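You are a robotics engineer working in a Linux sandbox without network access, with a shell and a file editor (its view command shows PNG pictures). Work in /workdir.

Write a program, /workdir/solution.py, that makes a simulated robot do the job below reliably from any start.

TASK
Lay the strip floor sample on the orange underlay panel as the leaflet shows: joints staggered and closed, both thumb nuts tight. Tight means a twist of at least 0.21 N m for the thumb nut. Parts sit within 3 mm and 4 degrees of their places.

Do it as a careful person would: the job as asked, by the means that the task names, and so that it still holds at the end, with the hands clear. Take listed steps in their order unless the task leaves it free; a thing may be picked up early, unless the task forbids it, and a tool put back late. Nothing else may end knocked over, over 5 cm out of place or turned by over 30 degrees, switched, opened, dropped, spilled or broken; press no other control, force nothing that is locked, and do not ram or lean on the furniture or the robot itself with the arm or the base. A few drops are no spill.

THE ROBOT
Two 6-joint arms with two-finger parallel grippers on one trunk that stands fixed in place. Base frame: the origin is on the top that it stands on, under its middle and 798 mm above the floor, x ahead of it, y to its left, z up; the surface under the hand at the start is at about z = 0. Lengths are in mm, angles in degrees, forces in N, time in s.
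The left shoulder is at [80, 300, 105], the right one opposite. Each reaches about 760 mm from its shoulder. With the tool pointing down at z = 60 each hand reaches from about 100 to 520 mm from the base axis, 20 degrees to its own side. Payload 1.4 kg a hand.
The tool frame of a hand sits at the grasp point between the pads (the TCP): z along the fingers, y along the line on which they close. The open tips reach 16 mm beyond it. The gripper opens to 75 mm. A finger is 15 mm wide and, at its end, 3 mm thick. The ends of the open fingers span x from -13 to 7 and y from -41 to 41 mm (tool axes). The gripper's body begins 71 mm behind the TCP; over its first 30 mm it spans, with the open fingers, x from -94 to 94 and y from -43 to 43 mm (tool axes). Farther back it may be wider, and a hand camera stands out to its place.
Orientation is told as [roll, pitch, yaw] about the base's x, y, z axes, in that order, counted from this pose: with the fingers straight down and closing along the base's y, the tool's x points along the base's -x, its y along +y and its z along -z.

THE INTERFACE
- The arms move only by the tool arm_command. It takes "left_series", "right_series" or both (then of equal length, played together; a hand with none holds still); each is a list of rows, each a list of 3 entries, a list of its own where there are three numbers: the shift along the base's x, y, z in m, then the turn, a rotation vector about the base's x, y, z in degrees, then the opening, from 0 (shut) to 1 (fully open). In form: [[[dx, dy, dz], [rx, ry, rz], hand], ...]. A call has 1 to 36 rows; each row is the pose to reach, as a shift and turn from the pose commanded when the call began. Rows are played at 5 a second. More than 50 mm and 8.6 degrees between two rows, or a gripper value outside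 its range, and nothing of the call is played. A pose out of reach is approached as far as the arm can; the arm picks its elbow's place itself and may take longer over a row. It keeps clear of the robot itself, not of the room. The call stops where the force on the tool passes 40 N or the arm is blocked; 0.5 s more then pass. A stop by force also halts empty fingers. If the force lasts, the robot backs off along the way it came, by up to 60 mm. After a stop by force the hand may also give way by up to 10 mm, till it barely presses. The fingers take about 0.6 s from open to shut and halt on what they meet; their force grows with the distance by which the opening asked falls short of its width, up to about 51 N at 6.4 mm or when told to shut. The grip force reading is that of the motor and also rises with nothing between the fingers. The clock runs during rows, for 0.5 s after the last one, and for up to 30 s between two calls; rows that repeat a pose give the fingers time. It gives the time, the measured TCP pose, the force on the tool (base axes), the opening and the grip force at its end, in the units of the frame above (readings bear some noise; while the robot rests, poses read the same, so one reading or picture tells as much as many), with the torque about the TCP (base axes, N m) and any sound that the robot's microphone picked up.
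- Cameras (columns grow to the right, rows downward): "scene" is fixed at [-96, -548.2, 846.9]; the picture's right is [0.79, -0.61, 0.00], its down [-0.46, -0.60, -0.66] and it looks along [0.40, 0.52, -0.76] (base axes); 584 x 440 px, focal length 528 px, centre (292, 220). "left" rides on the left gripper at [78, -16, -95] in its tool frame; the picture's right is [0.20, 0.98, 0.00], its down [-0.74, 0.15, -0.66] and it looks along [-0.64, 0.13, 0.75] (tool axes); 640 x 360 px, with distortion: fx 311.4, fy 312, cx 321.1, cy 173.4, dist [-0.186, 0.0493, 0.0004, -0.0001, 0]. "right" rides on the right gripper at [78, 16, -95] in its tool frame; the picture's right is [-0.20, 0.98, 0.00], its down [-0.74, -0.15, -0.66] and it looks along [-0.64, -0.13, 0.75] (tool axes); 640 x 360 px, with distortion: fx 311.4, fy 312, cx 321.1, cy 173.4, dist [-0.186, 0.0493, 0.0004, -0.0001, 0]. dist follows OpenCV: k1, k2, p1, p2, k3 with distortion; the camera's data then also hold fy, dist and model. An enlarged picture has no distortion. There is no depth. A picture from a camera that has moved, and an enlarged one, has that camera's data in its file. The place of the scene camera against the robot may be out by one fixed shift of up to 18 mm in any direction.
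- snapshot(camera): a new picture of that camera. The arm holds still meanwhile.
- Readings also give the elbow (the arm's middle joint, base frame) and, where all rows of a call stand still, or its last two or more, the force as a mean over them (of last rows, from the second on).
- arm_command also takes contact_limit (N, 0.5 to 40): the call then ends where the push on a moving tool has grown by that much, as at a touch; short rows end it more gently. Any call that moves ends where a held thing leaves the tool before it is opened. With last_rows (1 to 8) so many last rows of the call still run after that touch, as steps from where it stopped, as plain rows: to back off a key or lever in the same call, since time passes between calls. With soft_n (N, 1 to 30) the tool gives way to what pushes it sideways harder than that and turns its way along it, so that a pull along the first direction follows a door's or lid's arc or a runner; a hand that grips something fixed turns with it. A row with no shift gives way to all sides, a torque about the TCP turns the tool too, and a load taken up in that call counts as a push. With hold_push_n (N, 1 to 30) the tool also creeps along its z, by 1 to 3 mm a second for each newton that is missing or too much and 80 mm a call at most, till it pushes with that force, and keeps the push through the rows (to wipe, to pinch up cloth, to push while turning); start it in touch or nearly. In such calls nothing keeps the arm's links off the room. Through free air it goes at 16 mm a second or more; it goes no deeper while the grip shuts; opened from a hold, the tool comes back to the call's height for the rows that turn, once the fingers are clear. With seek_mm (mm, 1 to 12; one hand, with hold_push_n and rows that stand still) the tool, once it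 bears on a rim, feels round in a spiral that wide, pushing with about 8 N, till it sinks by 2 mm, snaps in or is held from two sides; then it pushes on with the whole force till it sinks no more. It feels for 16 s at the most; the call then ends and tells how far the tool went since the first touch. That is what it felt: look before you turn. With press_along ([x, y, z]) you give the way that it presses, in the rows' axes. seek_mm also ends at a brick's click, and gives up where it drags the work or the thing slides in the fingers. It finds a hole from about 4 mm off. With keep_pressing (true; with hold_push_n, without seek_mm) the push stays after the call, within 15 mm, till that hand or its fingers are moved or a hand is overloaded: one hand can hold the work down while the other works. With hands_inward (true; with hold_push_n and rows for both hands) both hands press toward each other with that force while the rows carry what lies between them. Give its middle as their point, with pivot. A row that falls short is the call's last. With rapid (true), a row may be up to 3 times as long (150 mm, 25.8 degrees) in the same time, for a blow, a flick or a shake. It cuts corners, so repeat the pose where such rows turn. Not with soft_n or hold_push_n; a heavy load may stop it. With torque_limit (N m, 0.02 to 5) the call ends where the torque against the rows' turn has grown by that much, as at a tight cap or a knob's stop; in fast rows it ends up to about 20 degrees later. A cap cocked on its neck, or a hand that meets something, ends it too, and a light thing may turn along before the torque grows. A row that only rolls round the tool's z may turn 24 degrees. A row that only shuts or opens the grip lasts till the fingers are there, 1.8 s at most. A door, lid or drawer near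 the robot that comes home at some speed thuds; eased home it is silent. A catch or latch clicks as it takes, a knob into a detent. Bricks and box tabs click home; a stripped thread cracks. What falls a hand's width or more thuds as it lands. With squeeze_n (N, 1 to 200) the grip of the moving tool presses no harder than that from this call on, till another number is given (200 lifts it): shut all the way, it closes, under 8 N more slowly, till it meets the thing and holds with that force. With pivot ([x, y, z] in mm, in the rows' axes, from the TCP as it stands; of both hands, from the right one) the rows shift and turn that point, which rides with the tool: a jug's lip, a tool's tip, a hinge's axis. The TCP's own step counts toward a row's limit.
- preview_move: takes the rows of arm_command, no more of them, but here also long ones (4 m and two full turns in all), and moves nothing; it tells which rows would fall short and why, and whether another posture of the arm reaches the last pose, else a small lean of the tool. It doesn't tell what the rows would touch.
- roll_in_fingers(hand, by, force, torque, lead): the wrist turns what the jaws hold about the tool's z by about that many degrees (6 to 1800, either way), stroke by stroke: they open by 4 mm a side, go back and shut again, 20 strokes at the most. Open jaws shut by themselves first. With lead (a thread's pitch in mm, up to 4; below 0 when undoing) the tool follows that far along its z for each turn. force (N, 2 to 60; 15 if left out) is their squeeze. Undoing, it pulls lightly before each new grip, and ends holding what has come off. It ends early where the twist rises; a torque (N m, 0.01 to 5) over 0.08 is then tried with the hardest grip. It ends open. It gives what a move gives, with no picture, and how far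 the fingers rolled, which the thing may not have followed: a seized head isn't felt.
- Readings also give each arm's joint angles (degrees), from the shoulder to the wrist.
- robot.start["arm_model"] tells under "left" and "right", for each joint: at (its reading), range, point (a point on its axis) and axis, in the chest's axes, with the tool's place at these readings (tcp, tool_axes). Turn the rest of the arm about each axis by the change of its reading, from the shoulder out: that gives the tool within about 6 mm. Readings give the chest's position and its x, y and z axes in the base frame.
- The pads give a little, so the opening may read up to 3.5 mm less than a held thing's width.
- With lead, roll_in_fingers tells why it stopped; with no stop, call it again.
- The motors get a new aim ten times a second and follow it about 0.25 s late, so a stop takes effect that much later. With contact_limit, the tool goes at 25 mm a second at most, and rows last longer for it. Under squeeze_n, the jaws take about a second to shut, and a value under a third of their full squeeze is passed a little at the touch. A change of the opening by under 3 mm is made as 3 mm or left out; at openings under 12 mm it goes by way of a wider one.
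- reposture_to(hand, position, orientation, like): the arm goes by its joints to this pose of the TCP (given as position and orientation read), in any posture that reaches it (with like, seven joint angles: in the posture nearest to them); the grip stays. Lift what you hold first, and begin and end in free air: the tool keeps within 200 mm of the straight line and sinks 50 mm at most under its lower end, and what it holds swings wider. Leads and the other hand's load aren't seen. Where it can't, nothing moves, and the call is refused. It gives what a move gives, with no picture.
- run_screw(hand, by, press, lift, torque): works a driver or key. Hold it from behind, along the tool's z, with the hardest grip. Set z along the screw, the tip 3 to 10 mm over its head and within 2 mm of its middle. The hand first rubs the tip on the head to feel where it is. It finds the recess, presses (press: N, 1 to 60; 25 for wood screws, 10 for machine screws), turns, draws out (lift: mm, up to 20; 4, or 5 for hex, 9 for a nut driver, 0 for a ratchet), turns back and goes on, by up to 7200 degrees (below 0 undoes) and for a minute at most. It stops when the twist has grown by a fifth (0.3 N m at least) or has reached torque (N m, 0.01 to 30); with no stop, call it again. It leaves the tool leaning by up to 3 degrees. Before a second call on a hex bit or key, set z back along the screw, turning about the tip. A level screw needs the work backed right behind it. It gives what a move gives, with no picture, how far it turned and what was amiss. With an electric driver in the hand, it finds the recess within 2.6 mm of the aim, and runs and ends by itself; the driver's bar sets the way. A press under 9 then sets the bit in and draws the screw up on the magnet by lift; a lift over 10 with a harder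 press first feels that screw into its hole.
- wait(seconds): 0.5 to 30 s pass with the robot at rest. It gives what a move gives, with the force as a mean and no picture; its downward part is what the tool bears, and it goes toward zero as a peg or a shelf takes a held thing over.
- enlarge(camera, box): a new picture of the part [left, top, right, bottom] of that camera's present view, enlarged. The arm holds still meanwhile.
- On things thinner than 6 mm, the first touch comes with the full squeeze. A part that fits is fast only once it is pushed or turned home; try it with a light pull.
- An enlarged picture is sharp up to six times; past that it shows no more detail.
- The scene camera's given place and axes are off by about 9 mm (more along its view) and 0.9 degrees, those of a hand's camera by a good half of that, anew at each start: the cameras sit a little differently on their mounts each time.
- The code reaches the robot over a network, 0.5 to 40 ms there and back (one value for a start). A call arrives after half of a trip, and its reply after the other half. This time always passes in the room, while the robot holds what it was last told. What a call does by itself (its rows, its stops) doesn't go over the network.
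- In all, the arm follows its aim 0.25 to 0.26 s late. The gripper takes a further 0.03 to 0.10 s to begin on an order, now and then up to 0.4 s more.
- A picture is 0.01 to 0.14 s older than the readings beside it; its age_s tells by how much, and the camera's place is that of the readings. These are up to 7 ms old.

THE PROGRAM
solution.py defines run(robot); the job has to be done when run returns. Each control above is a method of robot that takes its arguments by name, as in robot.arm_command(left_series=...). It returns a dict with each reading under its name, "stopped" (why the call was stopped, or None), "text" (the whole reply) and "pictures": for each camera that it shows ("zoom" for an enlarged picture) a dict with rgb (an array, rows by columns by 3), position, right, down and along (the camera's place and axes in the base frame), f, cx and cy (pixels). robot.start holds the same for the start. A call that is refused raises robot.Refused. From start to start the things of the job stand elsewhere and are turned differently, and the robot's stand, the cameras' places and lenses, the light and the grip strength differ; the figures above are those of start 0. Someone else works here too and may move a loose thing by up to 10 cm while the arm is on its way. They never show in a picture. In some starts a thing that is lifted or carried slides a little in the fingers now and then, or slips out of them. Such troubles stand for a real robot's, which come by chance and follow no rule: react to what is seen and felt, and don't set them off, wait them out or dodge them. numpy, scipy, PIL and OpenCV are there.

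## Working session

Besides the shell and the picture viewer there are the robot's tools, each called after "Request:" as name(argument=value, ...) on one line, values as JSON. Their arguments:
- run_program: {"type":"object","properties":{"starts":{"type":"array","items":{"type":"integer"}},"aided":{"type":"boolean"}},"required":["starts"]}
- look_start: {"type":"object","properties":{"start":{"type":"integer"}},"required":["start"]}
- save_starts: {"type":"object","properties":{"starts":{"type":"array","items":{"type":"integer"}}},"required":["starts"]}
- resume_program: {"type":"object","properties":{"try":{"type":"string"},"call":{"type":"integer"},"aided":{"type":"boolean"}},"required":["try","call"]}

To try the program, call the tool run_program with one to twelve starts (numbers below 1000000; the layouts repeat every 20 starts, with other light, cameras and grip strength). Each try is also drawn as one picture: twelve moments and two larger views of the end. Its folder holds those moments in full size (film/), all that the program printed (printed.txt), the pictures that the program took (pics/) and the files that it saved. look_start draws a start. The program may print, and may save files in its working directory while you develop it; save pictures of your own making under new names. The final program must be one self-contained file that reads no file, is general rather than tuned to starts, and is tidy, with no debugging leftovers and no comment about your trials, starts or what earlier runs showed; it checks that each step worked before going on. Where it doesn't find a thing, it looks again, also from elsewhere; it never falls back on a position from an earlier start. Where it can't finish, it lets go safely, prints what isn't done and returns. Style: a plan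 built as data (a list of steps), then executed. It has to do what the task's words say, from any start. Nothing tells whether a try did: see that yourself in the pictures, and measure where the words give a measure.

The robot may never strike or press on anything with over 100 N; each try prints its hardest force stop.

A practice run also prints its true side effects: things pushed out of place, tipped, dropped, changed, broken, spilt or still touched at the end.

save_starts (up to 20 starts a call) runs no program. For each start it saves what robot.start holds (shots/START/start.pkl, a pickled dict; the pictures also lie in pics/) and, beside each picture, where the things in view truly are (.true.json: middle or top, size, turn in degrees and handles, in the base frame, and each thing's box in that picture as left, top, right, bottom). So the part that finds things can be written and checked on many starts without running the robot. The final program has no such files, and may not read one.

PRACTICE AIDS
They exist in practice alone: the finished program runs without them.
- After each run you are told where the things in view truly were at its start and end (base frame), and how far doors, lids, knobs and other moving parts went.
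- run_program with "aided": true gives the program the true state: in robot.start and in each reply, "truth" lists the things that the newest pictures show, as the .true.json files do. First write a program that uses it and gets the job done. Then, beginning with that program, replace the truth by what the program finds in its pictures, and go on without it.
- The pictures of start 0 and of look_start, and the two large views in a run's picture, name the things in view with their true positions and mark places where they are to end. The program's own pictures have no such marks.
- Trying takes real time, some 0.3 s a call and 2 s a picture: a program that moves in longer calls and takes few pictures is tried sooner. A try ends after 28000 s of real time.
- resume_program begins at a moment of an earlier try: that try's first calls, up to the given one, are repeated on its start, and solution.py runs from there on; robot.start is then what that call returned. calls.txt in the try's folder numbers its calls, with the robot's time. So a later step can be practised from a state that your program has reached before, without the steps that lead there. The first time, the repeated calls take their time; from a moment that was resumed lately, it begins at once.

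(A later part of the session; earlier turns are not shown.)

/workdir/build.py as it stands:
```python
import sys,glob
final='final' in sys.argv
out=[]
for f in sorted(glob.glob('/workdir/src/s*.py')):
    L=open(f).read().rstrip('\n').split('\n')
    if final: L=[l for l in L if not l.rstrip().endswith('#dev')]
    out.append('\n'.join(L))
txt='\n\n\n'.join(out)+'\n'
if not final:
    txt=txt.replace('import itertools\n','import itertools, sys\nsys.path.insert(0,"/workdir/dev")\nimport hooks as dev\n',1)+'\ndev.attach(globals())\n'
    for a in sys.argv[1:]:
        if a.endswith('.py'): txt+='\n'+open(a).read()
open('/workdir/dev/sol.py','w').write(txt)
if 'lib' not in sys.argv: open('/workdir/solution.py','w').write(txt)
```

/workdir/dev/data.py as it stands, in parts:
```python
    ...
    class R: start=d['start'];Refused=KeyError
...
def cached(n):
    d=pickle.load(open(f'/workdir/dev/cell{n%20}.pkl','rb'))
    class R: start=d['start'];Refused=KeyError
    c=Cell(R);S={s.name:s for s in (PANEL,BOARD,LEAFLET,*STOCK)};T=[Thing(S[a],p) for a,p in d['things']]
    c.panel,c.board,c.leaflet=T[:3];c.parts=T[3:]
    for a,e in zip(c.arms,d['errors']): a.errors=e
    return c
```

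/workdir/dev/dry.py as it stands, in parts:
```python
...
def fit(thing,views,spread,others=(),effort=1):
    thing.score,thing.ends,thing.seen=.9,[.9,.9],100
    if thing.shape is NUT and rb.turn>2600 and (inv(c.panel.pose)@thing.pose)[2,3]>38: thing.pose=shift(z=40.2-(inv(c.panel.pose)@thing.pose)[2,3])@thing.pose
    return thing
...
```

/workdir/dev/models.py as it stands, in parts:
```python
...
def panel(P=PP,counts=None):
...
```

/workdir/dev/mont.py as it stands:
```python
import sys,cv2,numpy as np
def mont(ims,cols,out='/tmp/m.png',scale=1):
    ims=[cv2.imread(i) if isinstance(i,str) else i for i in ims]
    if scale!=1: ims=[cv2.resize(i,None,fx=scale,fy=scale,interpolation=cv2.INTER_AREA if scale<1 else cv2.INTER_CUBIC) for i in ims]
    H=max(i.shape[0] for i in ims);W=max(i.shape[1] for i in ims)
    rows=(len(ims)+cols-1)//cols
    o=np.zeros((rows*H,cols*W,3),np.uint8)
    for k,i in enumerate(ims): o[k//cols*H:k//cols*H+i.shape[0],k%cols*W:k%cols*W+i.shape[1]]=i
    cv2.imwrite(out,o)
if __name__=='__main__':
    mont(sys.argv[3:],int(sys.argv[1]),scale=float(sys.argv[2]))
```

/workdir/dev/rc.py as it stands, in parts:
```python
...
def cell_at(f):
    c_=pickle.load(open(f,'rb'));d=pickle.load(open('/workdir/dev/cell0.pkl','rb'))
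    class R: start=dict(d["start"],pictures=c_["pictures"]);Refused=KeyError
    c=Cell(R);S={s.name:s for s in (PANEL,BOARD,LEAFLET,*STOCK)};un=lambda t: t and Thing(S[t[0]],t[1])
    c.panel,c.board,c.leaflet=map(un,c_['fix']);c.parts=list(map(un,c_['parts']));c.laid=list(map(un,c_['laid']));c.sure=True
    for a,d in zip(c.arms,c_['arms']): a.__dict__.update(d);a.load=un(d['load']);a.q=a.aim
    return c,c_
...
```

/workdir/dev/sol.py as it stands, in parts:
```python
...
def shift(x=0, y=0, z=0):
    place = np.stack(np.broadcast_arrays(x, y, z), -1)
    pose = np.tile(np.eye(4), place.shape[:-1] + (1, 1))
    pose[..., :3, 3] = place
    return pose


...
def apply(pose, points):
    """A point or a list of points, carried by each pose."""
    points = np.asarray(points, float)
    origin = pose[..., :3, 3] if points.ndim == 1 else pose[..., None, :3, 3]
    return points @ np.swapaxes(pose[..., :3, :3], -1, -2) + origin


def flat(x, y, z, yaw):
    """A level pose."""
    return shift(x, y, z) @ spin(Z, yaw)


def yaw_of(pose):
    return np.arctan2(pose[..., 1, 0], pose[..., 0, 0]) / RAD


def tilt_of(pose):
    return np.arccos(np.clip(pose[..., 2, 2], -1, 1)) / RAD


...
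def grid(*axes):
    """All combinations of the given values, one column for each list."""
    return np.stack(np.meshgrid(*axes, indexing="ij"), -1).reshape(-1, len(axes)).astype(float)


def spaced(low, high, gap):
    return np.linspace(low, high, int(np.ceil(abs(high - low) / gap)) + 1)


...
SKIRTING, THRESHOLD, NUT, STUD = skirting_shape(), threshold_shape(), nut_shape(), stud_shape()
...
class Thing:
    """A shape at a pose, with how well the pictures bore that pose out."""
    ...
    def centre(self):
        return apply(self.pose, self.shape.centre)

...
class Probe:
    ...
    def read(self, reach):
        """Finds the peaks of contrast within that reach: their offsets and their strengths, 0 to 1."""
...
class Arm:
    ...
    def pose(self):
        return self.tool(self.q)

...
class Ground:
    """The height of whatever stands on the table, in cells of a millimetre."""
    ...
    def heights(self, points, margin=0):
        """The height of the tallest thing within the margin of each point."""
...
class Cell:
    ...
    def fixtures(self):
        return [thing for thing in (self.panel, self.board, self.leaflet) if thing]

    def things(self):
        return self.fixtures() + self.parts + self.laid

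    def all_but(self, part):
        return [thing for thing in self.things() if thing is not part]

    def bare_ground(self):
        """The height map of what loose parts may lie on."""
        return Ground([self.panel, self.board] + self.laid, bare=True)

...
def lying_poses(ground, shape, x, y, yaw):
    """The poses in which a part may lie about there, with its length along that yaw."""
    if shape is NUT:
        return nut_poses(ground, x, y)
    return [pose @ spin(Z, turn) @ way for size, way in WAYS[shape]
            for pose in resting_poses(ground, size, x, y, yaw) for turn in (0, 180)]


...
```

```bash
cd /workdir; cat src/s9*.py; cat dev/hooks.py dev/dry.py
```

```text
# ---------------------------------------------------------------- the steps of the job

SHORT_OF_HOME = 14.0


def highest_end(offset, half_length):
    """How high the higher end of a part is over its place."""
    return offset[Z] + abs(offset[4]) * RAD * half_length


def set_strip_down(cell, shape, place):
    """Sets a strip down a little short of its place, and returns it."""
    level, inward = shift(y=-SHORT_OF_HOME) @ place, -np.sign(place[X, 3])
    arm, start = carry(cell, shape, level)
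    dev.say('lean', untwist(inv(level) @ start)[3].round())  #dev
    for _ in range(3):
        if len(cell.laid) % 2:
            # Between the heights of the rail and of the row's first strip, it moves that one up to its rail.
            first = cell.laid[-1]
            end = (inv(cell.panel.pose) @ first.pose)[X, 3] - inward * (first.shape.high[X] + shape.high[X])
            outside, inside = min(inward * (end - place[X, 3]), 1) - 4, 2
        else:
            outside = inside = 2.5
        cell.travel(arm, arm.joints(holding_at(cell, arm, shift(inward * outside, 0, STRAIGHT_RISE + 2) @ start)))
        arm.settle(holding_at(cell, arm, shift(inward * outside, 0, 13) @ start), 0.8)
        if inside != outside:
            arm.glide(holding_at(cell, arm, shift(inward * inside, 0, 13) @ start), 20, 0.8)
        arm.glide(holding_at(cell, arm, shift(inward * inside, 0, -1) @ start), 30, 0.8)
        miss = held_off(cell, arm, start)
        dev.say('down at', miss)  #dev
        if highest_end(miss, shape.high[X]) < 4:
            strip = let_go(cell, arm)
            strip.pose = cell.panel.pose @ level @ flat(miss[X], miss[Y], 0, miss[5])
            return strip
        arm.glide(shift(z=STRAIGHT_RISE - miss[Z]) @ arm.pose)
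        sight_load(cell, arm, cell.panel.pose @ start)
    raise Trouble("the %s doesn't go down between its neighbours" % shape.name)


def lying_near(cell, shape, place, bounds):
    """A loose part of that shape that lies at the place within bounds on its six freedoms, or None."""
    for part in cell.parts:
        if part.shape is shape and (np.abs(untwist(inv(cell.panel.pose @ place) @ part.pose)) < bounds).all():
            return part
    return None


def lay_strip(cell, shape, place):
    strip = lying_near(cell, shape, place, (6, 35, 2.5, 3, 3, 10)) or set_strip_down(cell, shape, place)
    for beyond, allowed in ((3, 0.9), (4, 1.1), (5, 1.5), (6, 2)):
        offset = untwist(inv(cell.panel.pose @ place) @ strip.pose)
        frame = cell.panel.pose @ place @ shift(offset[X], offset[Y])
        arm = push(cell, strip, frame, -1, beyond - offset[Y], 6, 6 + 0.7 * abs(offset[5]))
        strip.pose = cell.panel.pose @ place @ shift(offset[X])
        miss = untwist(inv(place) @ sight_laid(cell, arm, strip, (1.5, 3, 0.15, 0.1, 0.1, 1)))
        strip.pose = cell.panel.pose @ place @ twist(miss)
        dev.say('laid at', miss)  #dev
        if abs(miss[Y] + 0.7) + abs(miss[5]) * RAD * shape.high[X] < allowed:
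            strip.pose = cell.panel.pose @ place @ shift(miss[X])
            return accept(cell, strip)
    raise Trouble("the joint of the %s doesn't close" % shape.name)


def thread_on_pins(cell, shape, place, pins, release):
    """Lowers a part over two pins of that height, lets go at the release height and returns it and the arm."""
    height = max(release, pins - 9)
    arm, reached = carry(cell, shape, shift(z=height) @ place)
    home, place = place, shift(z=place[Z, 3] - reached[Z, 3]) @ reached
    dev.say('lean', untwist(inv(home) @ place)[3].round())  #dev
    for along, across in ((0, 0), (0, 0), (2, 0), (-2, 0), (0, 1.7), (0, -1.7), (4, 0), (-4, 0), (7, 0), (-7, 0)):
        cell.travel(arm, arm.joints(holding_at(cell, arm, shift(along, across, pins + 10) @ place)))
        arm.settle(holding_at(cell, arm, shift(along, across, pins + 3.5) @ place), 0.6)
        dev.truth(cell, shape)  #dev
        arm.glide(holding_at(cell, arm, shift(along, across, pins - 10) @ place), 12, 1)
        offset = held_off(cell, arm, place)
        dev.say('on pins at', offset)  #dev
        dev.truth(cell, shape)  #dev
        if highest_end(offset, 85) < pins - 4.5:
            arm.glide(holding_at(cell, arm, shift(offset[X], offset[Y], release) @ place), 20, 1)
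            dev.truth(cell, shape)  #dev
            part = let_go(cell, arm, 7)
            part.pose = cell.panel.pose @ home
            return part, arm
        arm.glide(shift(z=14) @ arm.pose)
        sight_load(cell, arm, cell.panel.pose @ shift(z=pins - 9) @ place)
    raise Trouble("the %s doesn't go onto its pins" % shape.name)


def lay_on_pins(cell, shape, place):
    pins, release = {SKIRTING: (DOWEL_TOP - WALL_TOP, -1), THRESHOLD: (STUD_TOP - UNDERLAY, 14)}[shape]
    part = lying_near(cell, shape, shift(z=pins / 2 - 4) @ place, (3, 3, pins / 2, 8, 8, 2))
    arm = min(cell.arms, key=lambda arm: norm(arm.foot[:3, 3] - cell.panel.centre))
    if part is None:
        part, arm = thread_on_pins(cell, shape, place, pins, release)
    for allowed in (2.6, 3, 3.5, 4):
        part.pose = cell.panel.pose @ place
        offset = untwist(inv(place) @ sight_laid(cell, arm, part, (0.7, 0.7, 3.5, 1, 2, 0.3), 2))
        dev.say('laid at', offset)  #dev
        dev.truth(cell, shape)  #dev
        if highest_end(offset, 85) < allowed:
            return accept(cell, part)
        part.pose = cell.panel.pose @ place @ shift(z=offset[Z]) @ spin(Y, offset[4])
        arm = press(cell, part, (-np.sign(offset[4]) * 55, 7, shape.high[Z]), highest_end(offset, 55) + 4)
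        part.pose = cell.panel.pose @ place
    raise Trouble("the %s doesn't go right down" % shape.name)


THREAD_PITCH, FLAT_TO_FLAT = 1.25, 45
SEATING_TORQUE, TIGHTENING_TORQUE = 0.25, 0.45


def turning(arm, axis, grip, first, last, pitch=0.0):
    """Rows that turn a grip clockwise about the z axis of a pose, from one angle to another, along a thread."""
    angles = -spaced(first, last, 8.2)
    return arm.joints(axis @ flat(0, 0, pitch * angles / 360, angles) @ grip)


def start_nut(cell, place):
    """Sets a nut on its stud and turns it, till a light pull shows that the thread has caught."""
    for along, across in ((0, 0), (0, 0), (3, 0), (-3, 0), (0, 3), (0, -3)):
        arm, top = carry(cell, NUT, shift(*place[:2, 3], STUD_TOP))
        top, grip = cell.panel.pose @ top, inv(arm.load.pose)
        stroke = Planner(cell, NUT, top).strokes(arm, held_grip(arm))[1][0, 0]
        grip = shift(*apply(spin(Z, yaw_of(grip)), (along, across, 0))) @ grip
        cell.travel(arm, arm.joints(top @ shift(z=11) @ grip))
        arm.settle(top @ shift(z=3) @ grip, 1)
        lag = max(arm.glide(top @ shift(z=10) @ grip, 20, 0.7)[Z], 0)
        arm.settle(top @ shift(z=2.5) @ grip, 0.6)
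        dev.truth(cell, NUT)  #dev
        arm.glide(top @ shift(z=-3.5) @ grip, 10, 0.7)
        dev.truth(cell, NUT)  #dev
        arm.play(turning(arm, top, shift(z=-3.5) @ grip, 0, stroke, THREAD_PITCH))
        dev.say('first turn', stroke, arm.q.round(), arm.reply[arm.name + '_wrist_force'], untwist(inv(top) @ arm.pose @ arm.load.pose))  #dev
        dev.truth(cell, NUT)  #dev
        # While the nut may hang on the thread it doesn't count as carried, so that a mishap lets it go.
        here, load, arm.load = arm.pose, arm.load, None
        caught = arm.glide(shift(z=lag + 6) @ here, 20, 0.7)[Z] > lag + 3.2
        if caught:
            arm.glide(here, 20, 0.7)
        arm.load = load
        if caught:
            nut = let_go(cell, arm, 9)
            nut.pose = top @ shift(z=-2)
            return nut
        arm.lift(10)
    raise Trouble("the thumb nut doesn't catch on its stud")


def sight_nut(cell, arm, nut):
    """Finds the nut on its stud from close by; the arm's aim is corrected so that it is where it belongs."""
    view = cell.look(arm)
    seen = fit(Thing(NUT, nut.pose), [view], (1.2, 1.2, 1.5, 0.3, 0.3, 0.1), cell.laid)
    dev.note('nut', cell, seen, [view], untwist(inv(nut.pose) @ seen.pose), (inv(cell.panel.pose) @ seen.pose)[2, 3].round(1))  #dev
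    if seen.score < 0.5:
        raise Trouble("the thumb nut isn't on its stud")
    nut.pose = shift(z=(seen.pose - nut.pose)[Z, 3]) @ nut.pose
    arm.drift = shift(*(nut.pose - seen.pose)[:3, 3]) @ arm.drift


def plan_strokes(cell, nut):
    """The arm, the grip in the nut's frame and the angle with which to screw a nut down."""
    seat = levelled(nut.pose, BOARD_TOP + UNDERLAY + STRIP_HEIGHT + 2)
    planner, grips = Planner(cell, NUT, seat, cell.ground_without(nut)), GRIPS[NUT]
    totals = {arm: planner.laying[arm] + 2 * grips.cost + cell.parked(arm) for arm in cell.arms}
    arm = min(totals, key=lambda arm: totals[arm].min())
    if not np.isfinite(totals[arm].min()):
        raise Trouble("no hand can turn the thumb nut")
    grip = grips.poses[totals[arm].argmin()]
    costs, angles = planner.strokes(arm, grip[None])
    stroke = int(angles[costs.argmin(), 0]) // FLAT_TO_FLAT * FLAT_TO_FLAT
    return arm, inv(seat) @ planner.goals[costs.argmin()] @ shift(z=1.5) @ grip, stroke


def tighten(arm, nut, grip, turned, last):
    """Turns a seated nut on in small steps; tells whether the twist has become firm, and the angle reached."""
    firm = 0
    while firm < 2 and turned < last:
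        turned += 1 if firm else 3
        arm.play(np.tile(turning(arm, nut.pose, grip, turned, turned), (3, 1)))
        dev.say('tighten', round(turned, 1), arm.reply[arm.name + '_torque'], arm.width)  #dev
        if arm.width < 20:
            raise Trouble("the fingers slipped off the thumb nut")
        firm = (firm + 1) * (arm.reply[arm.name + "_torque"][Z] > TIGHTENING_TORQUE)
    return firm == 2, turned


def screw_down(cell, nut):
    """Turns the nut stroke by stroke, with the fingers on the same flats, till it is tight."""
    arm, grip, stroke = plan_strokes(cell, nut)
    dev.say('strokes', arm.name, stroke, untwist(grip @ inv(FINGERS_DOWN)))  #dev
    arm.opening = GRIPS[NUT].width + 10
    cell.travel(arm, arm.joints(shift(z=10) @ nut.pose @ grip), rest=2)
    for number in range(3 + 3600 // stroke):
        if number % 2 == 0:
            sight_nut(cell, arm, nut)
        arm.glide(nut.pose @ grip, 50, 0.7)
        arm.jaws(0)
        seated = arm.play(turning(arm, nut.pose, grip, 0, stroke, THREAD_PITCH), torque_limit=SEATING_TORQUE)
        if arm.width < 20:
            raise Trouble("the fingers slipped off the thumb nut")
        tight, turned = False, (60 - yaw_of(inv(nut.pose) @ arm.pose @ inv(grip))) % 360 - 60
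        dev.say('stroke', number, round(turned, 1), arm.reply[arm.name + '_torque'], arm.width, seated)  #dev
        nut.pose = shift(z=-THREAD_PITCH * turned / 360) @ nut.pose
        if seated:
            tight, turned = tighten(arm, nut, grip, turned, min(turned + 50, stroke))
            arm.play(turning(arm, nut.pose, grip, turned, turned - 3))
        arm.jaws(GRIPS[NUT].width + 10)
        if tight:
            sight_nut(cell, arm, nut)
            dev.truth(cell, NUT)  #dev
            return arm.lift(25)
        arm.play(turning(arm, nut.pose, grip, turned, 0))
    raise Trouble("the thumb nut doesn't get tight")


def fit_nut(cell, shape, place):
    nut = lying_near(cell, shape, place, (4, 4, 11, 12, 12, 181)) or start_nut(cell, place)
    nut.pose = levelled(cell.panel.pose @ place, nut.pose[Z, 3])
    screw_down(cell, nut)
    if (nut.pose - cell.panel.pose @ place)[Z, 3] > 3:
        raise Trouble("the thumb nut is tight, but not down on the bar")
    accept(cell, nut)


def lift_clear(cell, arm):
    """Lifts a hand a little; fingers that may be round a part which they don't carry are opened first."""
    if not cell.parked(arm):
        if not arm.load and 8 < arm.width < FULL_OPENING - 4:
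            arm.jaws(arm.width + OPEN_TO_LEAVE + 3)
        arm.lift(25)


def recover(cell):
    """Lifts the hands clear after a mishap and looks at everything anew."""
    for arm in cell.arms:
        lift_clear(cell, arm)
    cell.sure = False
    for arm in sorted(cell.arms, key=lambda arm: -arm.pose[Z, 3]):
        cell.park(arm)
    for arm in cell.arms:
        arm.anchor(arm.aim)
    take_stock(cell)


Step = collections.namedtuple("Step", "name action shape place")


def make_plan():
    plan = []
    for row, (left, right) in enumerate([(LONG, SHORT), (SHORT, LONG)] * 2):
        y = WALL_Y - 25 - ROW_PITCH * row
        plan += [Step("row %d, left strip" % (row + 1), lay_strip, left, shift(left.high[X] - 120, y, UNDERLAY)),
                 Step("row %d, right strip" % (row + 1), lay_strip, right, shift(120 - right.high[X], y, UNDERLAY))]
    return plan + [
        Step("skirting", lay_on_pins, SKIRTING, shift(0, DOWEL_Y - 3, WALL_TOP)),
        Step("threshold bar", lay_on_pins, THRESHOLD, shift(0, STUD_Y, UNDERLAY)),
        Step("left thumb nut", fit_nut, NUT, shift(-STUD_X, STUD_Y, UNDERLAY + STRIP_HEIGHT)),
        Step("right thumb nut", fit_nut, NUT, shift(STUD_X, STUD_Y, UNDERLAY + STRIP_HEIGHT))]


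def carry_out(cell, step):
    """Does a step; after a mishap it looks at everything anew and tries again."""
    for cell.setbacks in range(8):
        try:
            if cell.setbacks:
                recover(cell)
            make_room(cell, step.shape, step.place)
            return step.action(cell, step.shape, step.place)
        except cell.mishaps as trouble:
            print("%s: %s" % (step.name, trouble))
            dev.say('TROUBLE', step.name, trouble)  #dev
            if dev.late(): break  #dev
    raise Trouble("too many setbacks")


def withdraw(cell, arm):
    """Puts down what the hand still holds, if need be right below it, and takes the hand away."""
    try:
        if arm.load:
            put_down(cell, arm, Planner(cell, arm.load.shape))
    except cell.mishaps:
        if arm.load:
            corners = apply(arm.pose, arm.load.corners)
            arm.glide(shift(z=-Ground(cell.things(), bare=True).room(corners, 0)) @ arm.pose, 40)
            let_go(cell, arm)
    lift_clear(cell, arm)
    cell.park(arm)


def run(robot):
    robot = dev.Proxy(robot)  #dev
    cell, plan = Cell(robot), make_plan()
    try:
        survey(cell)
        dev.trim(plan)  #dev
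        while plan:
            dev.checkpoint(cell, plan[0].name, left=len(plan))  #dev
            dev.say('STEP', plan[0].name)  #dev
            carry_out(cell, plan[0])
            del plan[0]
        print("The floor sample is laid, and both thumb nuts are tight.")
    except cell.mishaps as trouble:
        print("Stopped: %s. Not done: %s." % (trouble, "; ".join(step.name for step in plan)))
    for arm in sorted(cell.arms, key=cell.parked):
        try:
            withdraw(cell, arm)
        except cell.mishaps as trouble:
            print("The %s hand is not clear: %s." % (arm.name, trouble))
    dev.finish(cell)  #dev
import pickle,time,os,numpy as np,cv2
np.set_printoptions(precision=2,suppress=True,linewidth=200)
G={};MOT=[];LOG=[];N=[0];T0=time.process_time()
def attach(g):
    G['g']=g;survey=g['survey']
    g['survey']=lambda cell: resume(cell) or survey(cell)
class Proxy:
    def __init__(s,robot): s.r=robot;s.start=robot.start;s.n=0;s.last=robot.start;s.clock=robot.start.get('clock',0);s.truth=robot.start.get('truth');ROBOT[0]=s
    def __getattr__(s,name):
        f=getattr(s.r,name)
        if not callable(f) or name=='Refused': return f
        def call(**k):
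            s.n+=1;s.last=f(**k);s.clock=s.last.get('clock',s.clock)
            if s.last.get('pictures'): s.truth=s.last.get('truth')
            return s.last
        return call
def pack(t): return t and (t.shape.name,t.pose)
def checkpoint(cell,tag,**more):
    r=ROBOT[0]
    if 'clock' not in r.last: r.wait(seconds=0.5)
    more.setdefault('left',G.get('left'));G['left']=more['left']
    save(f'ck_{r.n:04d}.pkl',dict(more,n=r.n,clock=r.clock,pictures=r.start['pictures'],fix=[pack(t) for t in (cell.panel,cell.board,cell.leaflet)],parts=[pack(t) for t in cell.parts],laid=[pack(t) for t in cell.laid],
        arms=[dict(errors=a.errors,drift=a.drift,aim=a.aim,opening=a.opening,grip_width=a.grip_width,load=pack(a.load),calibrated=a.calibrated) for a in cell.arms]))
    say('CHECKPOINT call',r.n,tag,'t',r.clock)
def resume(cell):
    import glob,re
    r=ROBOT[0];g=G['g']
    if r.start['clock']<5: return False
    n=re.search(r'start(\d+)',os.getcwd()).group(1)
    C=[pickle.load(open(f,'rb')) for f in sorted(glob.glob(f'/workdir/runs/*_start{n}*/ck_*.pkl'))]
    c=min(C[::-1],key=lambda c:round(abs(c['clock']-r.start['clock']),1));G['ck']=c
    say('RESUME',c['n'],c['clock'],r.start['clock'])
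    S={s.name:s for s in (g['PANEL'],g['BOARD'],g['LEAFLET'],*g['STOCK'])};un=lambda t: t and g['Thing'](S[t[0]],t[1])
    r.start=dict(r.start,pictures=c['pictures']);r.n=c['n']
    cell.panel,cell.board,cell.leaflet=map(un,c['fix']);cell.parts=list(map(un,c['parts']));cell.laid=list(map(un,c['laid']));cell.sure=True
    for a,d in zip(cell.arms,c['arms']): a.__dict__.update(d);a.load=un(d['load'])
    return True
def trim(plan):
    if 'ck' in G: del plan[:len(plan)-G['ck']['left']]
    if G.get('plan'): plan[:]=G['plan'](plan)
def motion(arm,batch,options):
    r=arm.reply
    MOT.append(dict(arm=arm.name,rows=batch,q=arm.q,force=r.get(arm.name+'_wrist_force'),torque=r.get(arm.name+'_torque'),opt=options,stopped=r['stopped'],clock=r['clock'],load=arm.load is not None,width=arm.width))
    if r['stopped']: say('   STOP',arm.name,r['clock'],r['stopped'])
def say(*a):
    with open('log.txt','a') as f: print(*a,file=f)
def cpu(): return round(time.process_time()-T0,1)
def save(name,obj): pickle.dump(obj,open(name,'wb'))
def draw(view,things,scale=1,cover=True,colour=(0,255,0),others=()):
    g=G['g'];im=cv2.resize(view.rgb[:,:,::-1],None,fx=scale,fy=scale,interpolation=cv2.INTER_CUBIC)
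    if cover:
        c,_=cv2.findContours(cv2.resize(view.covered,None,fx=scale,fy=scale,interpolation=cv2.INTER_NEAREST),cv2.RETR_LIST,cv2.CHAIN_APPROX_SIMPLE);cv2.drawContours(im,c,-1,(255,255,0),1)
    for t in things:
        i,_=g['visible_edges'](t,view,[o for o in list(things)+list(others) if o is not t])
        if not len(i): continue
        sh=t.shape;A,B=[view.pixels(g['apply'](t.pose,sh.points[i]+sh.steps[i]*f)) for f in(-.25,.25)]
        for a,b in zip(A,B): cv2.line(im,tuple((((a+.5)*scale-.5)*16).astype(int)),tuple((((b+.5)*scale-.5)*16).astype(int)),colour,1,cv2.LINE_AA,4)
    return im
ROBOT=[None]
def note(tag,cell,thing,views,*more):
    N[0]+=1
    say(f'[{N[0]}] {tag} {thing.shape.name} s{thing.score:.2f} e{np.round(getattr(thing,"ends",0),2)} n{getattr(thing,"seen",0)}',*more,'t',max(a.reply['clock'] for a in cell.arms))
    cv2.imwrite(f'n{N[0]:03d}_{tag}.jpg',draw(views[-1],[thing],1.5,others=[t for t in cell.things() if t.shape is not thing.shape]),[1,85])

NAMES={'long strip':'long floor strip','short strip':'short floor strip','skirting':'skirting board'}
def truth(cell,shape=None):
    g=G['g'];r=ROBOT[0]
    if r is None or 'truth' not in r.r.start: return
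    if shape is None or not r.last.get('pictures'): r.snapshot(camera='scene' if shape is None else min(cell.arms,key=lambda a:g['norm'](a.pose[:3,3]-cell.panel.centre)).name)
    T=r.last.get('truth') or r.truth
    if not T: return
    T=T['things'] if isinstance(T,dict) else T
    p=[t for t in T if t['name']=='underlay panel']
    if not p: return
    P=g['inv'](g['flat'](*p[0]['centre'][:2],9,p[0]['yaw']))
    for t in T:
        c=g['apply'](P,t['centre'])
        if abs(c[:2]).max()<130 and t['name'] not in('underlay panel','blue work board') and (shape is None or t['name']==NAMES.get(shape.name,shape.name)):
            say('TRUE',t['name'],c.round(1),t['yaw']-p[0]['yaw'],t['tilt'],{k:v for k,v in t.items() if k not in('name','centre','size','yaw','tilt','box','foot_top_z')} or '','panel',p[0]['centre'][:2],p[0]['yaw'])
def finish(cell):
    save('mot.pkl',MOT);print('cpu',cpu())
    for a in cell.arms:
        if not a.load: cell.park(a)
    truth(cell)
def late(): return ROBOT[0] is not None and ROBOT[0].clock>2300
# dry run of the plan: perfect kinematics, stubbed vision
import sys,os,time,traceback
os.makedirs('/tmp/dry',exist_ok=True)
from data import *
import sol
os.chdir('/tmp/dry')
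from fake import Fake
class Dry(Fake):
    class Refused(Exception): pass
    def __init__(s,cell):
        s.start=cell.robot.start;s.r=dict(s.start);s.t=100;s.cell=cell;s.n=0;s.pics=0;s.turn=0;s.prev=None
        s.M={a.name:a.read_pose(cell.parking(a)) for a in cell.arms}
        for a in cell.arms: a.robot=s;a.aim=cell.parking(a);a.take_note(s.rep());a.calibrated=True
        cell.robot=s
    def arm_command(s,**k):
        s.n+=1;stopped=None
        for a in s.cell.arms:
            R=k.get(a.name+'_series')
            if not R: continue
            assert 1<=len(R)<=36 and all(0<=r[2]<=1 for r in R)
            P=[s.M[a.name]]+[stepped(s.M[a.name],np.r_[np.array(r[0])*1000,r[1]]) for r in R]
            d=between(np.array(P[:-1]),np.array(P[1:]));f=3 if k.get('rapid') else 1
            assert norm(d[:,:3]).max()<50*f and norm(d[:,3:]).max()<8.6*f,d
            if 'torque_limit' in k:
                i=int((s.turn+np.cumsum(-d[:,5])<2800).sum());s.turn+=-d[:i,5].sum()
                if i<len(R): stopped='torque';P=P[:i+1]
            s.r[a.name+'_torque']=[0,0,.5*(s.turn>2750)]
            if a.load and a.load.shape is NUT and len(R)>5 and d[:,5].sum()<-50 and norm(d[:,:3].sum(0))<30 and a.pose[2,3]<90: s.caught=a.name
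            if not a.load and getattr(s,'caught',0)==a.name: s.caught=None
            s.M[a.name]=P[-1];s.t+=len(R)*.2+.5
            w=R[-1][2]*75;T=a.tool(a.read_joints(P[-1]))
            if a.load: w=max(w,a.grip_width-.8)
            else:
                for p in s.cell.parts:
                    l=apply(inv(p.pose)@T,(0,0,12))
                    if (l>p.shape.low-3).all() and (l<p.shape.high+3).all() and s.r[a.name+'_width']>15:
                        w=max(w,28.7 if p.shape is NUT else np.abs((inv(p.pose)@T)[:3,1]).round()@(p.shape.high-p.shape.low)-.8)
                o=s.cell.other(a)
                if o.load and norm(o.pose[:3,3]-T[:3,3])<200: w=max(w,21)
            s.r[a.name+'_width']=w
        if len(s.cell.laid)!=s.prev: s.prev=len(s.cell.laid);s.turn=0
        return dict(s.rep(),stopped=stopped)
    def snapshot(s,camera): s.pics+=1;return s.start
def fit(thing,views,spread,others=(),effort=1):
    thing.score,thing.ends,thing.seen=.9,[.9,.9],100
    if thing.shape is NUT and rb.turn>2600 and (inv(c.panel.pose)@thing.pose)[2,3]>38: thing.pose=shift(z=40.2-(inv(c.panel.pose)@thing.pose)[2,3])@thing.pose
    return thing
sol.fit=fit;sol.look_again=lambda thing,*a: fit(Thing(thing.shape,thing.pose),0,0)
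def stock(cell,views=()): cell.sure=True
sol.take_stock=stock
V='-v' in sys.argv
def say(*a):
    if V or a[0] in('TROUBLE',) or (a[0]=='move' and a[4]) or a[0] in ('strokes','sighting') and '-q' not in sys.argv: print('  ',*a[:3 if a[0]=='strokes' else 5 if a[0]=='move' and not V else 99])
dev.say=say;dev.note=dev.truth=dev.checkpoint=dev.motion=lambda *a,**k:0
_glide=Arm.glide
def glide(a,goal,speed=70.,shake=0.):
    m=_glide(a,goal,speed,shake)
    return m+(0,0,6,0,0,0) if getattr(rb,'caught',0)==a.name and speed==20 else m
Arm.glide=glide
_route=Cell.route
def route(c,arm,start,goal):
    r=_route(c,arm,start,goal)
    if r is None and '-r' in sys.argv:
        for q in (start,goal):
            print('      q',q.round(),arm.tool(q)[:3,3].round(),'room3',c.headroom(arm,q,3).round(),'gap',c.gap(arm,q).round(),[(round(arm.tool(w[-1])[2,3]),round(c.headroom(arm,w[-1])),round(c.headroom(arm,w[-1],5))) for w in c.ascents(arm,q)])
    return r
Cell.route=route
skip=[int(a[2:]) for a in sys.argv if a.startswith('-s')]
for n in [int(a) for a in sys.argv[1:] if a.isdigit()]:
    c=cached(n);c.sure=True;rb=Dry(c);t=time.time();print('layout',n)
    for i,step in enumerate(make_plan()):
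        if skip and i<skip[0]:
            p=[p for p in c.parts if p.shape is step.shape][0];p.pose=c.panel.pose@step.place;accept(c,p);continue
        try: make_room(c,step.shape,step.place);step.action(c,step.shape,step.place)
        except Trouble as e:
            print('   FAIL',step.name,e)
            if V: traceback.print_exc()
            held=[a for a in c.arms if a.load]
            for a in held: c.parts.append(a.load);a.load=None
            P=[p for p in c.parts if p.shape is step.shape]
            if P: p=P[-1];p.pose=c.panel.pose@step.place;accept(c,p)
    print('   calls',rb.n,'pics',rb.pics,'t',round(rb.t),'cpu',round(time.time()-t))
```

```bash
cd /workdir/dev; cat data.py rc.py; ls; ls ../runs | tail -8; ls ../runs/023_start216/ck_*
```

```text
import pickle,glob,json,numpy as np,sol,re
from sol import *
from mont import mont
def load(run):
    if isinstance(run,int): run=sorted(glob.glob(f'/workdir/runs/*_start{run}/survey.pkl'))[-1]
    d=pickle.load(open(run,'rb'))
    class R: start=d['start'];Refused=KeyError
    c=Cell(R);c.panel=Thing(PANEL,d['panel'])
    for a,e in zip(c.arms,d['errors']): a.errors=e
    V=[]
    for v in d['views']:
        a=c.arms[v['arm']=='right'];w=View(v['pic'],a.camera(v['q']));w.arm,w.q=a,v['q'];w.cover(a.blinds(),2);V.append(w)
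    return c,V,d
AB={'long floor strip':LONG,'short floor strip':SHORT,'skirting board':SKIRTING,'threshold bar':THRESHOLD,'thumb nut':NUT,'blue work board':BOARD,'strip floor leaflet':LEAFLET}
def truth(n,panel):
    T={}
    for c in ['scene','left','right']:
        for t in json.load(open(f'/workdir/shots/{n%20}/pics/000_{c}.true.json'))['things']: T[t['name'],tuple(t['centre'])]=t
    p=[t for t in T.values() if t['name']=='underlay panel'][0]
    G=levelled(panel,0)@inv(flat(p['centre'][0],p['centre'][1],0,p['yaw']))
    return [(AB[t['name']],apply(G,t['centre']),t['yaw']+yaw_of(G),t['tilt']) for t in T.values() if t['name'] in AB]
def crops(things,views,n=4,size=200,scale=2,others=()):
    ims=[]
    for v in best_views(things[0],views,n):
        px=v.pixels(things[0].corners);cx=(px.min(0)+px.max(0))/2;r=max((px.max(0)-px.min(0)).max()/2+10,30);s=size*scale/2/r
        im=dev.draw(v,things,s,others=others)
        M=np.float32([[1,0,size*scale/2-cx[0]*s],[0,1,size*scale/2-cx[1]*s]]);ims.append(cv2.warpAffine(im,M,(size*scale,)*2))
    return ims+[np.zeros((size*scale,size*scale,3),np.uint8)]*(n-len(ims))
def cached(n):
    d=pickle.load(open(f'/workdir/dev/cell{n%20}.pkl','rb'))
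    class R: start=d['start'];Refused=KeyError
    c=Cell(R);S={s.name:s for s in (PANEL,BOARD,LEAFLET,*STOCK)};T=[Thing(S[a],p) for a,p in d['things']]
    c.panel,c.board,c.leaflet=T[:3];c.parts=T[3:]
    for a,e in zip(c.arms,d['errors']): a.errors=e
    return c
from data import *
def cell_at(f):
    c_=pickle.load(open(f,'rb'));d=pickle.load(open('/workdir/dev/cell0.pkl','rb'))
    class R: start=dict(d["start"],pictures=c_["pictures"]);Refused=KeyError
    c=Cell(R);S={s.name:s for s in (PANEL,BOARD,LEAFLET,*STOCK)};un=lambda t: t and Thing(S[t[0]],t[1])
    c.panel,c.board,c.leaflet=map(un,c_['fix']);c.parts=list(map(un,c_['parts']));c.laid=list(map(un,c_['laid']));c.sure=True
    for a,d in zip(c.arms,c_['arms']): a.__dict__.update(d);a.load=un(d['load']);a.q=a.aim
    return c,c_
def run_views(run,c,first,last):
    """views of a run's calls first..last, posed with the cell's calibration"""
    import os,cv2
    M=pickle.load(open(run+'/mot.pkl','rb'));T={int(l.split()[0]):float(l.split()[1]) for l in open(run+'/calls.txt') if l.split()[0].isdigit()}
    V=[];S=[int(l.split()[0]) for l in open(run+'/calls.txt') if 'snapshot' in l]
    F=sorted((f for f in glob.glob(run+'/pics/*.json') if '/000_' not in f),key=lambda f:int(os.path.basename(f).split('_')[0]))
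    for n,f in zip(S[-len(F):],F):
        name=os.path.basename(f)[:-5].split('_')[1]
        if not first<=n<=last or name not in('left','right'): continue
        a=c.arms[name=='right'];m=[m for m in M if m['arm']==name and m['clock']<=T[n]+.06][-1]
        pic=dict(json.load(open(f)),rgb=cv2.imread(f[:-5]+'.png')[:,:,::-1])
        a.width=m['width'];a.drift=np.eye(4);v=View(pic,a.camera(m['q']));v.arm,v.q,v.n,v.t,v.width=a,m['q'],n,T[n],m['width'];v.cover(a.blinds(False),2);V.append(v)
    return V
def ck_before(run,call):
    return [f for f in sorted(glob.glob(run+'/ck_*.pkl')) if int(f[-8:-4])<=call][-1]
__pycache__
c1.py
c2.py
c3.py
c4.py
cache.py
calib.py
cell0.pkl
cell1.pkl
cell10.pkl
cell11.pkl
cell12.pkl
cell13.pkl
cell14.pkl
cell15.pkl
cell2.pkl
cell3.pkl
cell4.pkl
cell5.pkl
cell6.pkl
cell7.pkl
cell8.pkl
cell9.pkl
d1.py
d2.py
d3.py
d4.py
data.py
det.sh
dry.py
ed.py
f1.py
f2.py
fake.py
hooks.py
k1.py
k2.py
lg
lib.py
m1.py
models.py
mont.py
p1.py
plan_pic.py
q1.py
q2.py
q3.py
q4.py
q5.py
q6.py
q7.py
rc.py
recal.py
rect.py
sol.py
t1.py
t2.py
t3.py
t4.py
t5.py
t6.py
t7.py
t8.py
vis.py
x_fine.py
x_nut.py
x_nut2.py
x_prev.py
x_shake.py
x_strips.py
x_survey.py
021_start125
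022_start125
023_start209
023_start214
023_start216
023_start217
023_start218
023_start219
../runs/023_start216/ck_0064.pkl
../runs/023_start216/ck_0104.pkl
../runs/023_start216/ck_0145.pkl
../runs/023_start216/ck_0185.pkl
../runs/023_start216/ck_0268.pkl
../runs/023_start216/ck_0300.pkl
../runs/023_start216/ck_0331.pkl
../runs/023_start216/ck_0373.pkl
../runs/023_start216/ck_0427.pkl
../runs/023_start216/ck_0510.pkl
```

```bash
cd /workdir/dev; export OMP_NUM_THREADS=1 OPENBLAS_NUM_THREADS=1
cat > cache2.py <<'E'
from rc import *
import sys
for n in sys.argv[1:]:
    f=sorted(glob.glob(f'/workdir/runs/*_start{n}/ck_*.pkl'))[0];c,k=cell_at(f)
    pickle.dump(dict(start=c.robot.start,errors=[a.errors for a in c.arms],things=[(t.shape.name,t.pose) for t in c.fixtures()+c.parts]),open(f'cell{int(n)%20}.pkl','wb'))
    print(n,f,len(c.fixtures()),len(c.parts),c.panel.pose[:3,3].round(),yaw_of(c.panel.pose).round())
E
python3 cache2.py 216 217 218 219
(time python3 dry.py 0 1 2 3 4 5 6 7 8 9 -q > /tmp/d1.txt 2>&1 ) 2>/tmp/t1 & (python3 dry.py 10 11 12 13 14 15 16 17 18 19 -q > /tmp/d2.txt 2>&1); wait; cat /tmp/d1.txt /tmp/d2.txt /tmp/t1
```

```text
216 /workdir/runs/023_start216/ck_0064.pkl 3 12 [392.   0.   9.] -90.0
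217 /workdir/runs/023_start217/ck_0064.pkl 3 12 [383. -96.   9.] -89.0
218 /workdir/runs/023_start218/ck_0064.pkl 3 12 [432.   3.   9.] 1.0
219 /workdir/runs/023_start219/ck_0064.pkl 3 12 [ 463. -142.    9.] 92.0
layout 0
   FAIL left thumb nut the thumb nut doesn't catch on its stud
   move thumb nut left 24.4 True
   move thumb nut left 24.4 True
   FAIL right thumb nut the thumb nut doesn't catch on its stud
   calls 335 pics 84 t 960 cpu 31
layout 1
   move short strip right 14.3 True
   move short strip right 14.3 True
   FAIL left thumb nut the thumb nut doesn't catch on its stud
   FAIL right thumb nut the thumb nut doesn't catch on its stud
   calls 340 pics 84 t 946 cpu 31
layout 2
   move skirting left 16.4 True
   move skirting left 16.4 True
   FAIL left thumb nut the thumb nut doesn't catch on its stud
   FAIL right thumb nut the thumb nut doesn't catch on its stud
   calls 339 pics 84 t 962 cpu 32
layout 3
   move skirting left 12.7 True
   move skirting left 12.7 True
   FAIL left thumb nut the thumb nut doesn't catch on its stud
   FAIL right thumb nut the thumb nut doesn't catch on its stud
   calls 340 pics 84 t 960 cpu 32
layout 4
   move short strip right 15.0 True
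   move short strip right 15.0 True
   FAIL left thumb nut the thumb nut doesn't catch on its stud
   FAIL right thumb nut the thumb nut doesn't catch on its stud
   calls 338 pics 84 t 939 cpu 30
layout 5
   move short strip right 13.4 True
   move short strip right 13.4 True
   FAIL left thumb nut the thumb nut doesn't catch on its stud
   move thumb nut left 22.1 True
   move thumb nut left 22.1 True
   FAIL right thumb nut the thumb nut doesn't catch on its stud
   calls 353 pics 88 t 1015 cpu 34
layout 6
   move short strip right 13.7 True
   move short strip right 13.7 True
   move long strip left 13.6 True
   move long strip left 13.6 True
   move skirting left 14.1 True
   move skirting left 14.1 True
   FAIL left thumb nut the thumb nut doesn't catch on its stud
   FAIL right thumb nut the thumb nut doesn't catch on its stud
   calls 363 pics 92 t 1018 cpu 35
layout 7
   move short strip left 14.1 True
   move short strip left 14.1 True
   move long strip left 12.9 True
   move long strip left 12.9 True
   FAIL left thumb nut the thumb nut doesn't catch on its stud
   FAIL right thumb nut the thumb nut doesn't catch on its stud
   calls 353 pics 88 t 1006 cpu 35
layout 8
   move short strip left 17.5 True
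   move short strip left 17.5 True
   move thumb nut right 13.8 True
   move thumb nut right 13.8 True
   move skirting left 14.0 True
   move skirting left 14.0 True
   FAIL left thumb nut the thumb nut doesn't catch on its stud
   move thumb nut left 14.6 True
   move thumb nut left 14.6 True
   FAIL right thumb nut the thumb nut doesn't catch on its stud
   calls 380 pics 96 t 1068 cpu 39
layout 9
   move long strip left 13.6 True
   move long strip left 13.6 True
   move skirting left 31.0 True
   move skirting left 31.0 True
   FAIL left thumb nut the thumb nut doesn't catch on its stud
   FAIL right thumb nut the thumb nut doesn't catch on its stud
   calls 352 pics 88 t 989 cpu 37
layout 10
   move threshold bar right 12.7 True
   move threshold bar right 12.7 True
   FAIL left thumb nut the thumb nut doesn't catch on its stud
   move thumb nut left 23.7 True
   move thumb nut left 23.7 True
   FAIL right thumb nut the thumb nut doesn't catch on its stud
   calls 349 pics 88 t 985 cpu 34
layout 11
   move threshold bar right 13.5 True
   move threshold bar right 13.5 True
   FAIL left thumb nut the thumb nut doesn't catch on its stud
   FAIL right thumb nut the thumb nut doesn't catch on its stud
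   calls 336 pics 84 t 968 cpu 33
layout 12
   move short strip right 12.5 True
   move short strip right 12.5 True
   move short strip right 19.9 True
   move short strip right 19.9 True
   move skirting left 12.2 True
   move skirting left 12.2 True
   move threshold bar right 16.9 True
   move threshold bar right 16.9 True
   FAIL left thumb nut the thumb nut doesn't catch on its stud
   FAIL right thumb nut the thumb nut doesn't catch on its stud
   calls 379 pics 96 t 1030 cpu 40
layout 13
   move short strip right 16.2 True
   move short strip right 16.2 True
   FAIL left thumb nut the thumb nut doesn't catch on its stud
   move thumb nut left 26.1 True
   move thumb nut left 26.1 True
   FAIL right thumb nut the thumb nut doesn't catch on its stud
   calls 345 pics 88 t 959 cpu 35
layout 14
   move skirting left 26.6 True
   move skirting left 26.6 True
   move threshold bar right 16.0 True
   move threshold bar right 16.0 True
   FAIL left thumb nut the thumb nut doesn't catch on its stud
   FAIL right thumb nut the thumb nut doesn't catch on its stud
   calls 351 pics 88 t 976 cpu 34
layout 15
   move long strip left 14.2 True
   move long strip left 14.2 True
   move short strip right 13.1 True
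   move short strip right 13.1 True
   move short strip None inf True
   FAIL row 4, left strip the short strip had to be drawn nearer
   move long strip left 14.4 True
   move long strip left 14.4 True
   move threshold bar right 13.9 True
   move threshold bar right 13.9 True
   FAIL left thumb nut the thumb nut doesn't catch on its stud
   FAIL right thumb nut the thumb nut doesn't catch on its stud
   calls 361 pics 90 t 1020 cpu 36
layout 16
   FAIL left thumb nut the thumb nut doesn't catch on its stud
   FAIL right thumb nut the thumb nut doesn't catch on its stud
   calls 325 pics 80 t 932 cpu 30
layout 17
   move short strip right 13.5 True
   move short strip right 13.5 True
   FAIL left thumb nut the thumb nut doesn't catch on its stud
   FAIL right thumb nut the thumb nut doesn't catch on its stud
   calls 335 pics 84 t 946 cpu 32
layout 18
   move short strip right 13.7 True
   move short strip right 13.6 True
   move short strip right 12.5 True
   move short strip right 12.5 True
   move long strip right 15.2 True
   move long strip right 15.2 True
   FAIL left thumb nut the thumb nut doesn't catch on its stud
   move thumb nut left 14.7 True
   move thumb nut left 14.7 True
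   FAIL right thumb nut the thumb nut doesn't catch on its stud
   calls 381 pics 96 t 1032 cpu 38
layout 19
   move long strip left 12.4 True
   move long strip left 12.4 True
   move long strip left 13.9 True
   move long strip left 13.9 True
   move short strip right 20.4 True
   move short strip right 20.4 True
   move long strip left 18.9 True
   move long strip left 18.9 True
   move skirting left 12.2 True
   move skirting left 12.2 True
   FAIL left thumb nut the thumb nut doesn't catch on its stud
   move thumb nut left 16.0 True
   move thumb nut left 16.0 True
   FAIL right thumb nut the thumb nut doesn't catch on its stud
   calls 407 pics 104 t 1053 cpu 47

real	5m37.016s
user	5m19.946s
sys	0m10.452s
```

```bash
cd /workdir/dev; export OMP_NUM_THREADS=1 OPENBLAS_NUM_THREADS=1
python3 - <<'E'
s=open('dry.py').read()
s=s.replace("if not a.load and getattr(s,'caught',0)==a.name: s.caught=None","if R[-1][2]>0 and getattr(s,'caught',0)==a.name: s.caught=None")
s=s.replace(";sol.look_again=lambda thing,*a: fit(Thing(thing.shape,thing.pose),0,0)","")
open('dry.py','w').write(s)
E
(time python3 dry.py 0 1 2 3 4 5 6 7 8 9 -s10 > /tmp/d1.txt 2>&1 ) 2>/tmp/t1 & (python3 dry.py 10 11 12 13 14 15 16 17 18 19 -s10 > /tmp/d2.txt 2>&1); wait; cat /tmp/d1.txt /tmp/d2.txt /tmp/t1
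```

```text
layout 0
   sighting 0.91 [-25.  25.  25.]
   strokes left 225
   move thumb nut left 24.4 True
   move thumb nut left 24.4 True
   sighting 0.72 [-25.  25.  14.]
   strokes right 180
   calls 204 pics 29 t 693 cpu 6
layout 1
   sighting 0.75 [-25.  25.  14.]
   strokes right 180
   sighting 1.06 [25.  0. 25.]
   strokes right 180
   calls 206 pics 26 t 675 cpu 4
layout 2
   sighting 0.73 [25. 25. 14.]
   strokes left 180
   sighting 0.97 [-0. 25. 25.]
   strokes right 180
   calls 205 pics 26 t 673 cpu 4
layout 3
   sighting 0.96 [-0. 25. 14.]
   strokes right 180
   sighting 0.83 [25. 25. 14.]
   strokes left 180
   calls 205 pics 26 t 667 cpu 4
layout 4
   sighting 0.98 [25.  0. 25.]
   strokes left 90
   sighting 1.2 [-25.  25.  25.]
   strokes left 180
   calls 286 pics 34 t 754 cpu 4
layout 5
   sighting 0.68 [-25.  25.  14.]
   strokes right 180
   move thumb nut left 22.1 True
   move thumb nut left 22.1 True
   sighting 0.68 [-25.  25.  14.]
   strokes right 225
   calls 204 pics 29 t 692 cpu 6
layout 6
   sighting 0.92 [25. 25. 14.]
   strokes left 225
   sighting 0.92 [-25.  25.  25.]
   strokes right 225
   calls 175 pics 24 t 638 cpu 4
layout 7
   sighting 0.74 [-0. 25. 14.]
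   strokes left 180
   sighting 0.73 [-25.  25.  14.]
   strokes right 180
   calls 205 pics 26 t 663 cpu 5
layout 8
   sighting 0.88 [25. 25. 14.]
   strokes left 180
   move thumb nut None inf True
   FAIL right thumb nut no grip reaches the thumb nut
   calls 102 pics 13 t 384 cpu 2
layout 9
   sighting 0.72 [-25.  25.  14.]
   strokes right 225
   sighting 1.04 [25.  0. 25.]
   strokes right 180
   calls 191 pics 25 t 659 cpu 4
layout 10
   sighting 0.82 [-25.  25.  14.]
   strokes left 180
   move thumb nut left 23.7 True
   move thumb nut left 23.7 True
   sighting 0.71 [25. 25. 14.]
   strokes left 180
   calls 217 pics 30 t 695 cpu 6
layout 11
   sighting 0.9 [25. 25. 14.]
   strokes left 180
   sighting 0.71 [-25.  25.  14.]
   strokes right 180
   calls 206 pics 26 t 667 cpu 4
layout 12
   sighting 1.32 [-0. 25. 25.]
   strokes right 45
   sighting 1.07 [25. 25. 25.]
   strokes left 90
   calls 520 pics 58 t 1035 cpu 6
layout 13
   sighting 0.99 [-0. 25. 25.]
   strokes left 180
   move thumb nut left 26.1 True
   move thumb nut left 26.1 True
   sighting 0.9 [25. 25. 14.]
   strokes left 180
   calls 217 pics 30 t 692 cpu 6
layout 14
   sighting 0.83 [-25.  25.  14.]
   strokes right 180
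   sighting 1.14 [25.  0. 25.]
   strokes right 225
   calls 191 pics 25 t 661 cpu 4
layout 15
   sighting 0.68 [-0. 25. 14.]
   strokes left 180
   sighting 1.11 [-25.  25.  25.]
   strokes right 180
   calls 205 pics 26 t 666 cpu 4
layout 16
   sighting 0.68 [-0. 25. 14.]
   strokes left 180
   sighting 0.71 [-25.  25.  14.]
   strokes right 180
   calls 205 pics 26 t 665 cpu 5
layout 17
   sighting 0.94 [-25.  25.  25.]
   strokes right 225
   sighting 1.14 [25.  0. 25.]
   strokes right 180
   calls 191 pics 25 t 662 cpu 4
layout 18
   sighting 0.68 [-25.  25.  14.]
   strokes right 180
   move thumb nut left 14.7 True
   move thumb nut left 14.7 True
   sighting 0.97 [-0. 25. 25.]
   strokes right 90
   calls 299 pics 38 t 790 cpu 7
layout 19
   sighting 1.05 [25. 25. 14.]
   strokes right 90
   move thumb nut left 16.0 True
   move thumb nut left 16.0 True
   sighting 1.15 [25. 25. 14.]
   strokes right 45
   calls 533 pics 62 t 1070 cpu 8

real	0m44.685s
user	0m40.647s
sys	0m2.135s
```

```bash
cd /workdir/dev; export OMP_NUM_THREADS=1 OPENBLAS_NUM_THREADS=1
python3 - <<'E'
s=open('dry.py').read()
s=s.replace("    c=cached(n);c.sure=True;","    c=cached(n);c.sure=True;'-m' in sys.argv and perturb(c,n);")
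s=s.replace("skip=[","""def perturb(c,n):
    R=np.random.default_rng(n);G=shift(400)@flat(*R.uniform(-15,15,2),0,R.uniform(-2.5,2.5))@shift(-400)
    for t in c.things(): t.pose=G@t.pose
    for k in R.choice(12,3,replace=False):
        p=c.parts[k]
        for _ in range(30):
            a=R.uniform(0,2*np.pi);d=R.uniform(40,100);x,y=p.centre[:2]+d*np.array([np.cos(a),np.sin(a)])
            if p.shape is SKIRTING and tilt_of(p.pose)>45: break
            P=lying_poses(c.bare_ground(),p.shape,x,y,yaw_of(p.pose)+R.uniform(-25,25))[0];t=Thing(p.shape,P)
            g=Ground(c.all_but(p),bare=True);pts=apply(P,grid(*(spaced(l,h,8) for l,h in zip(p.shape.low,p.shape.high))))
            if g.heights(pts,3).max()<10 and np.hypot(pts[:,0]-60,np.abs(pts[:,1])-300).min()>50 and np.hypot(pts[:,0],pts[:,1]).min()>60:
                p.pose=P;p.moved=True;break
    print('panel',c.panel.centre[:2].round(),round(yaw_of(c.panel.pose)),'moved',[(p.shape.name,*p.centre.round().tolist(),round(yaw_of(p.pose))) for p in c.parts if hasattr(p,'moved')])
skip=[""")
s=s.replace("if V or a[0] in('TROUBLE',) or (a[0]=='move' and a[4])","if V or a[0] in('TROUBLE',) or (a[0]=='move' and a[4] and ('-m' not in sys.argv or a[3]>30))")
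s=s.replace("            print('   FAIL',step.name,e)","            print('   FAIL',step.name,e,[(p.centre.round().tolist(),round(yaw_of(p.pose))) for p in c.parts+c.disproved if p.shape is step.shape],flush=True)")
s=s.replace("'cpu',round(time.time()-t))","'cpu',round(time.time()-t),flush=True)")
open('dry.py','w').write(s)
E
mkdir -p /tmp/mc; cp *.py /tmp/mc/; cd /tmp/mc; nohup nice -n 19 python3 dry.py $(seq 20 139) -m -q > /tmp/mc1.txt 2>&1 &
sleep 60; cat /tmp/mc1.txt; cd /workdir; rm -rf src_bak4; cp -r src src_bak4; python3 build.py
```

```text
panel [330.  46.] -92 moved [('threshold bar', 482.0, -428.0, 9.0, -174), ('thumb nut', 622.0, 432.0, 7.0, 0)]
layout 20
   calls 392 pics 87 t 1119 cpu 27
panel [ 352. -100.] -89 moved [('skirting', 304.0, 289.0, 33.0, -15), ('long strip', 343.0, 112.0, 18.0, -105), ('thumb nut', 502.0, 242.0, 16.0, 0)]
layout 21
   calls 420 pics 92 t 1175 cpu 28
```

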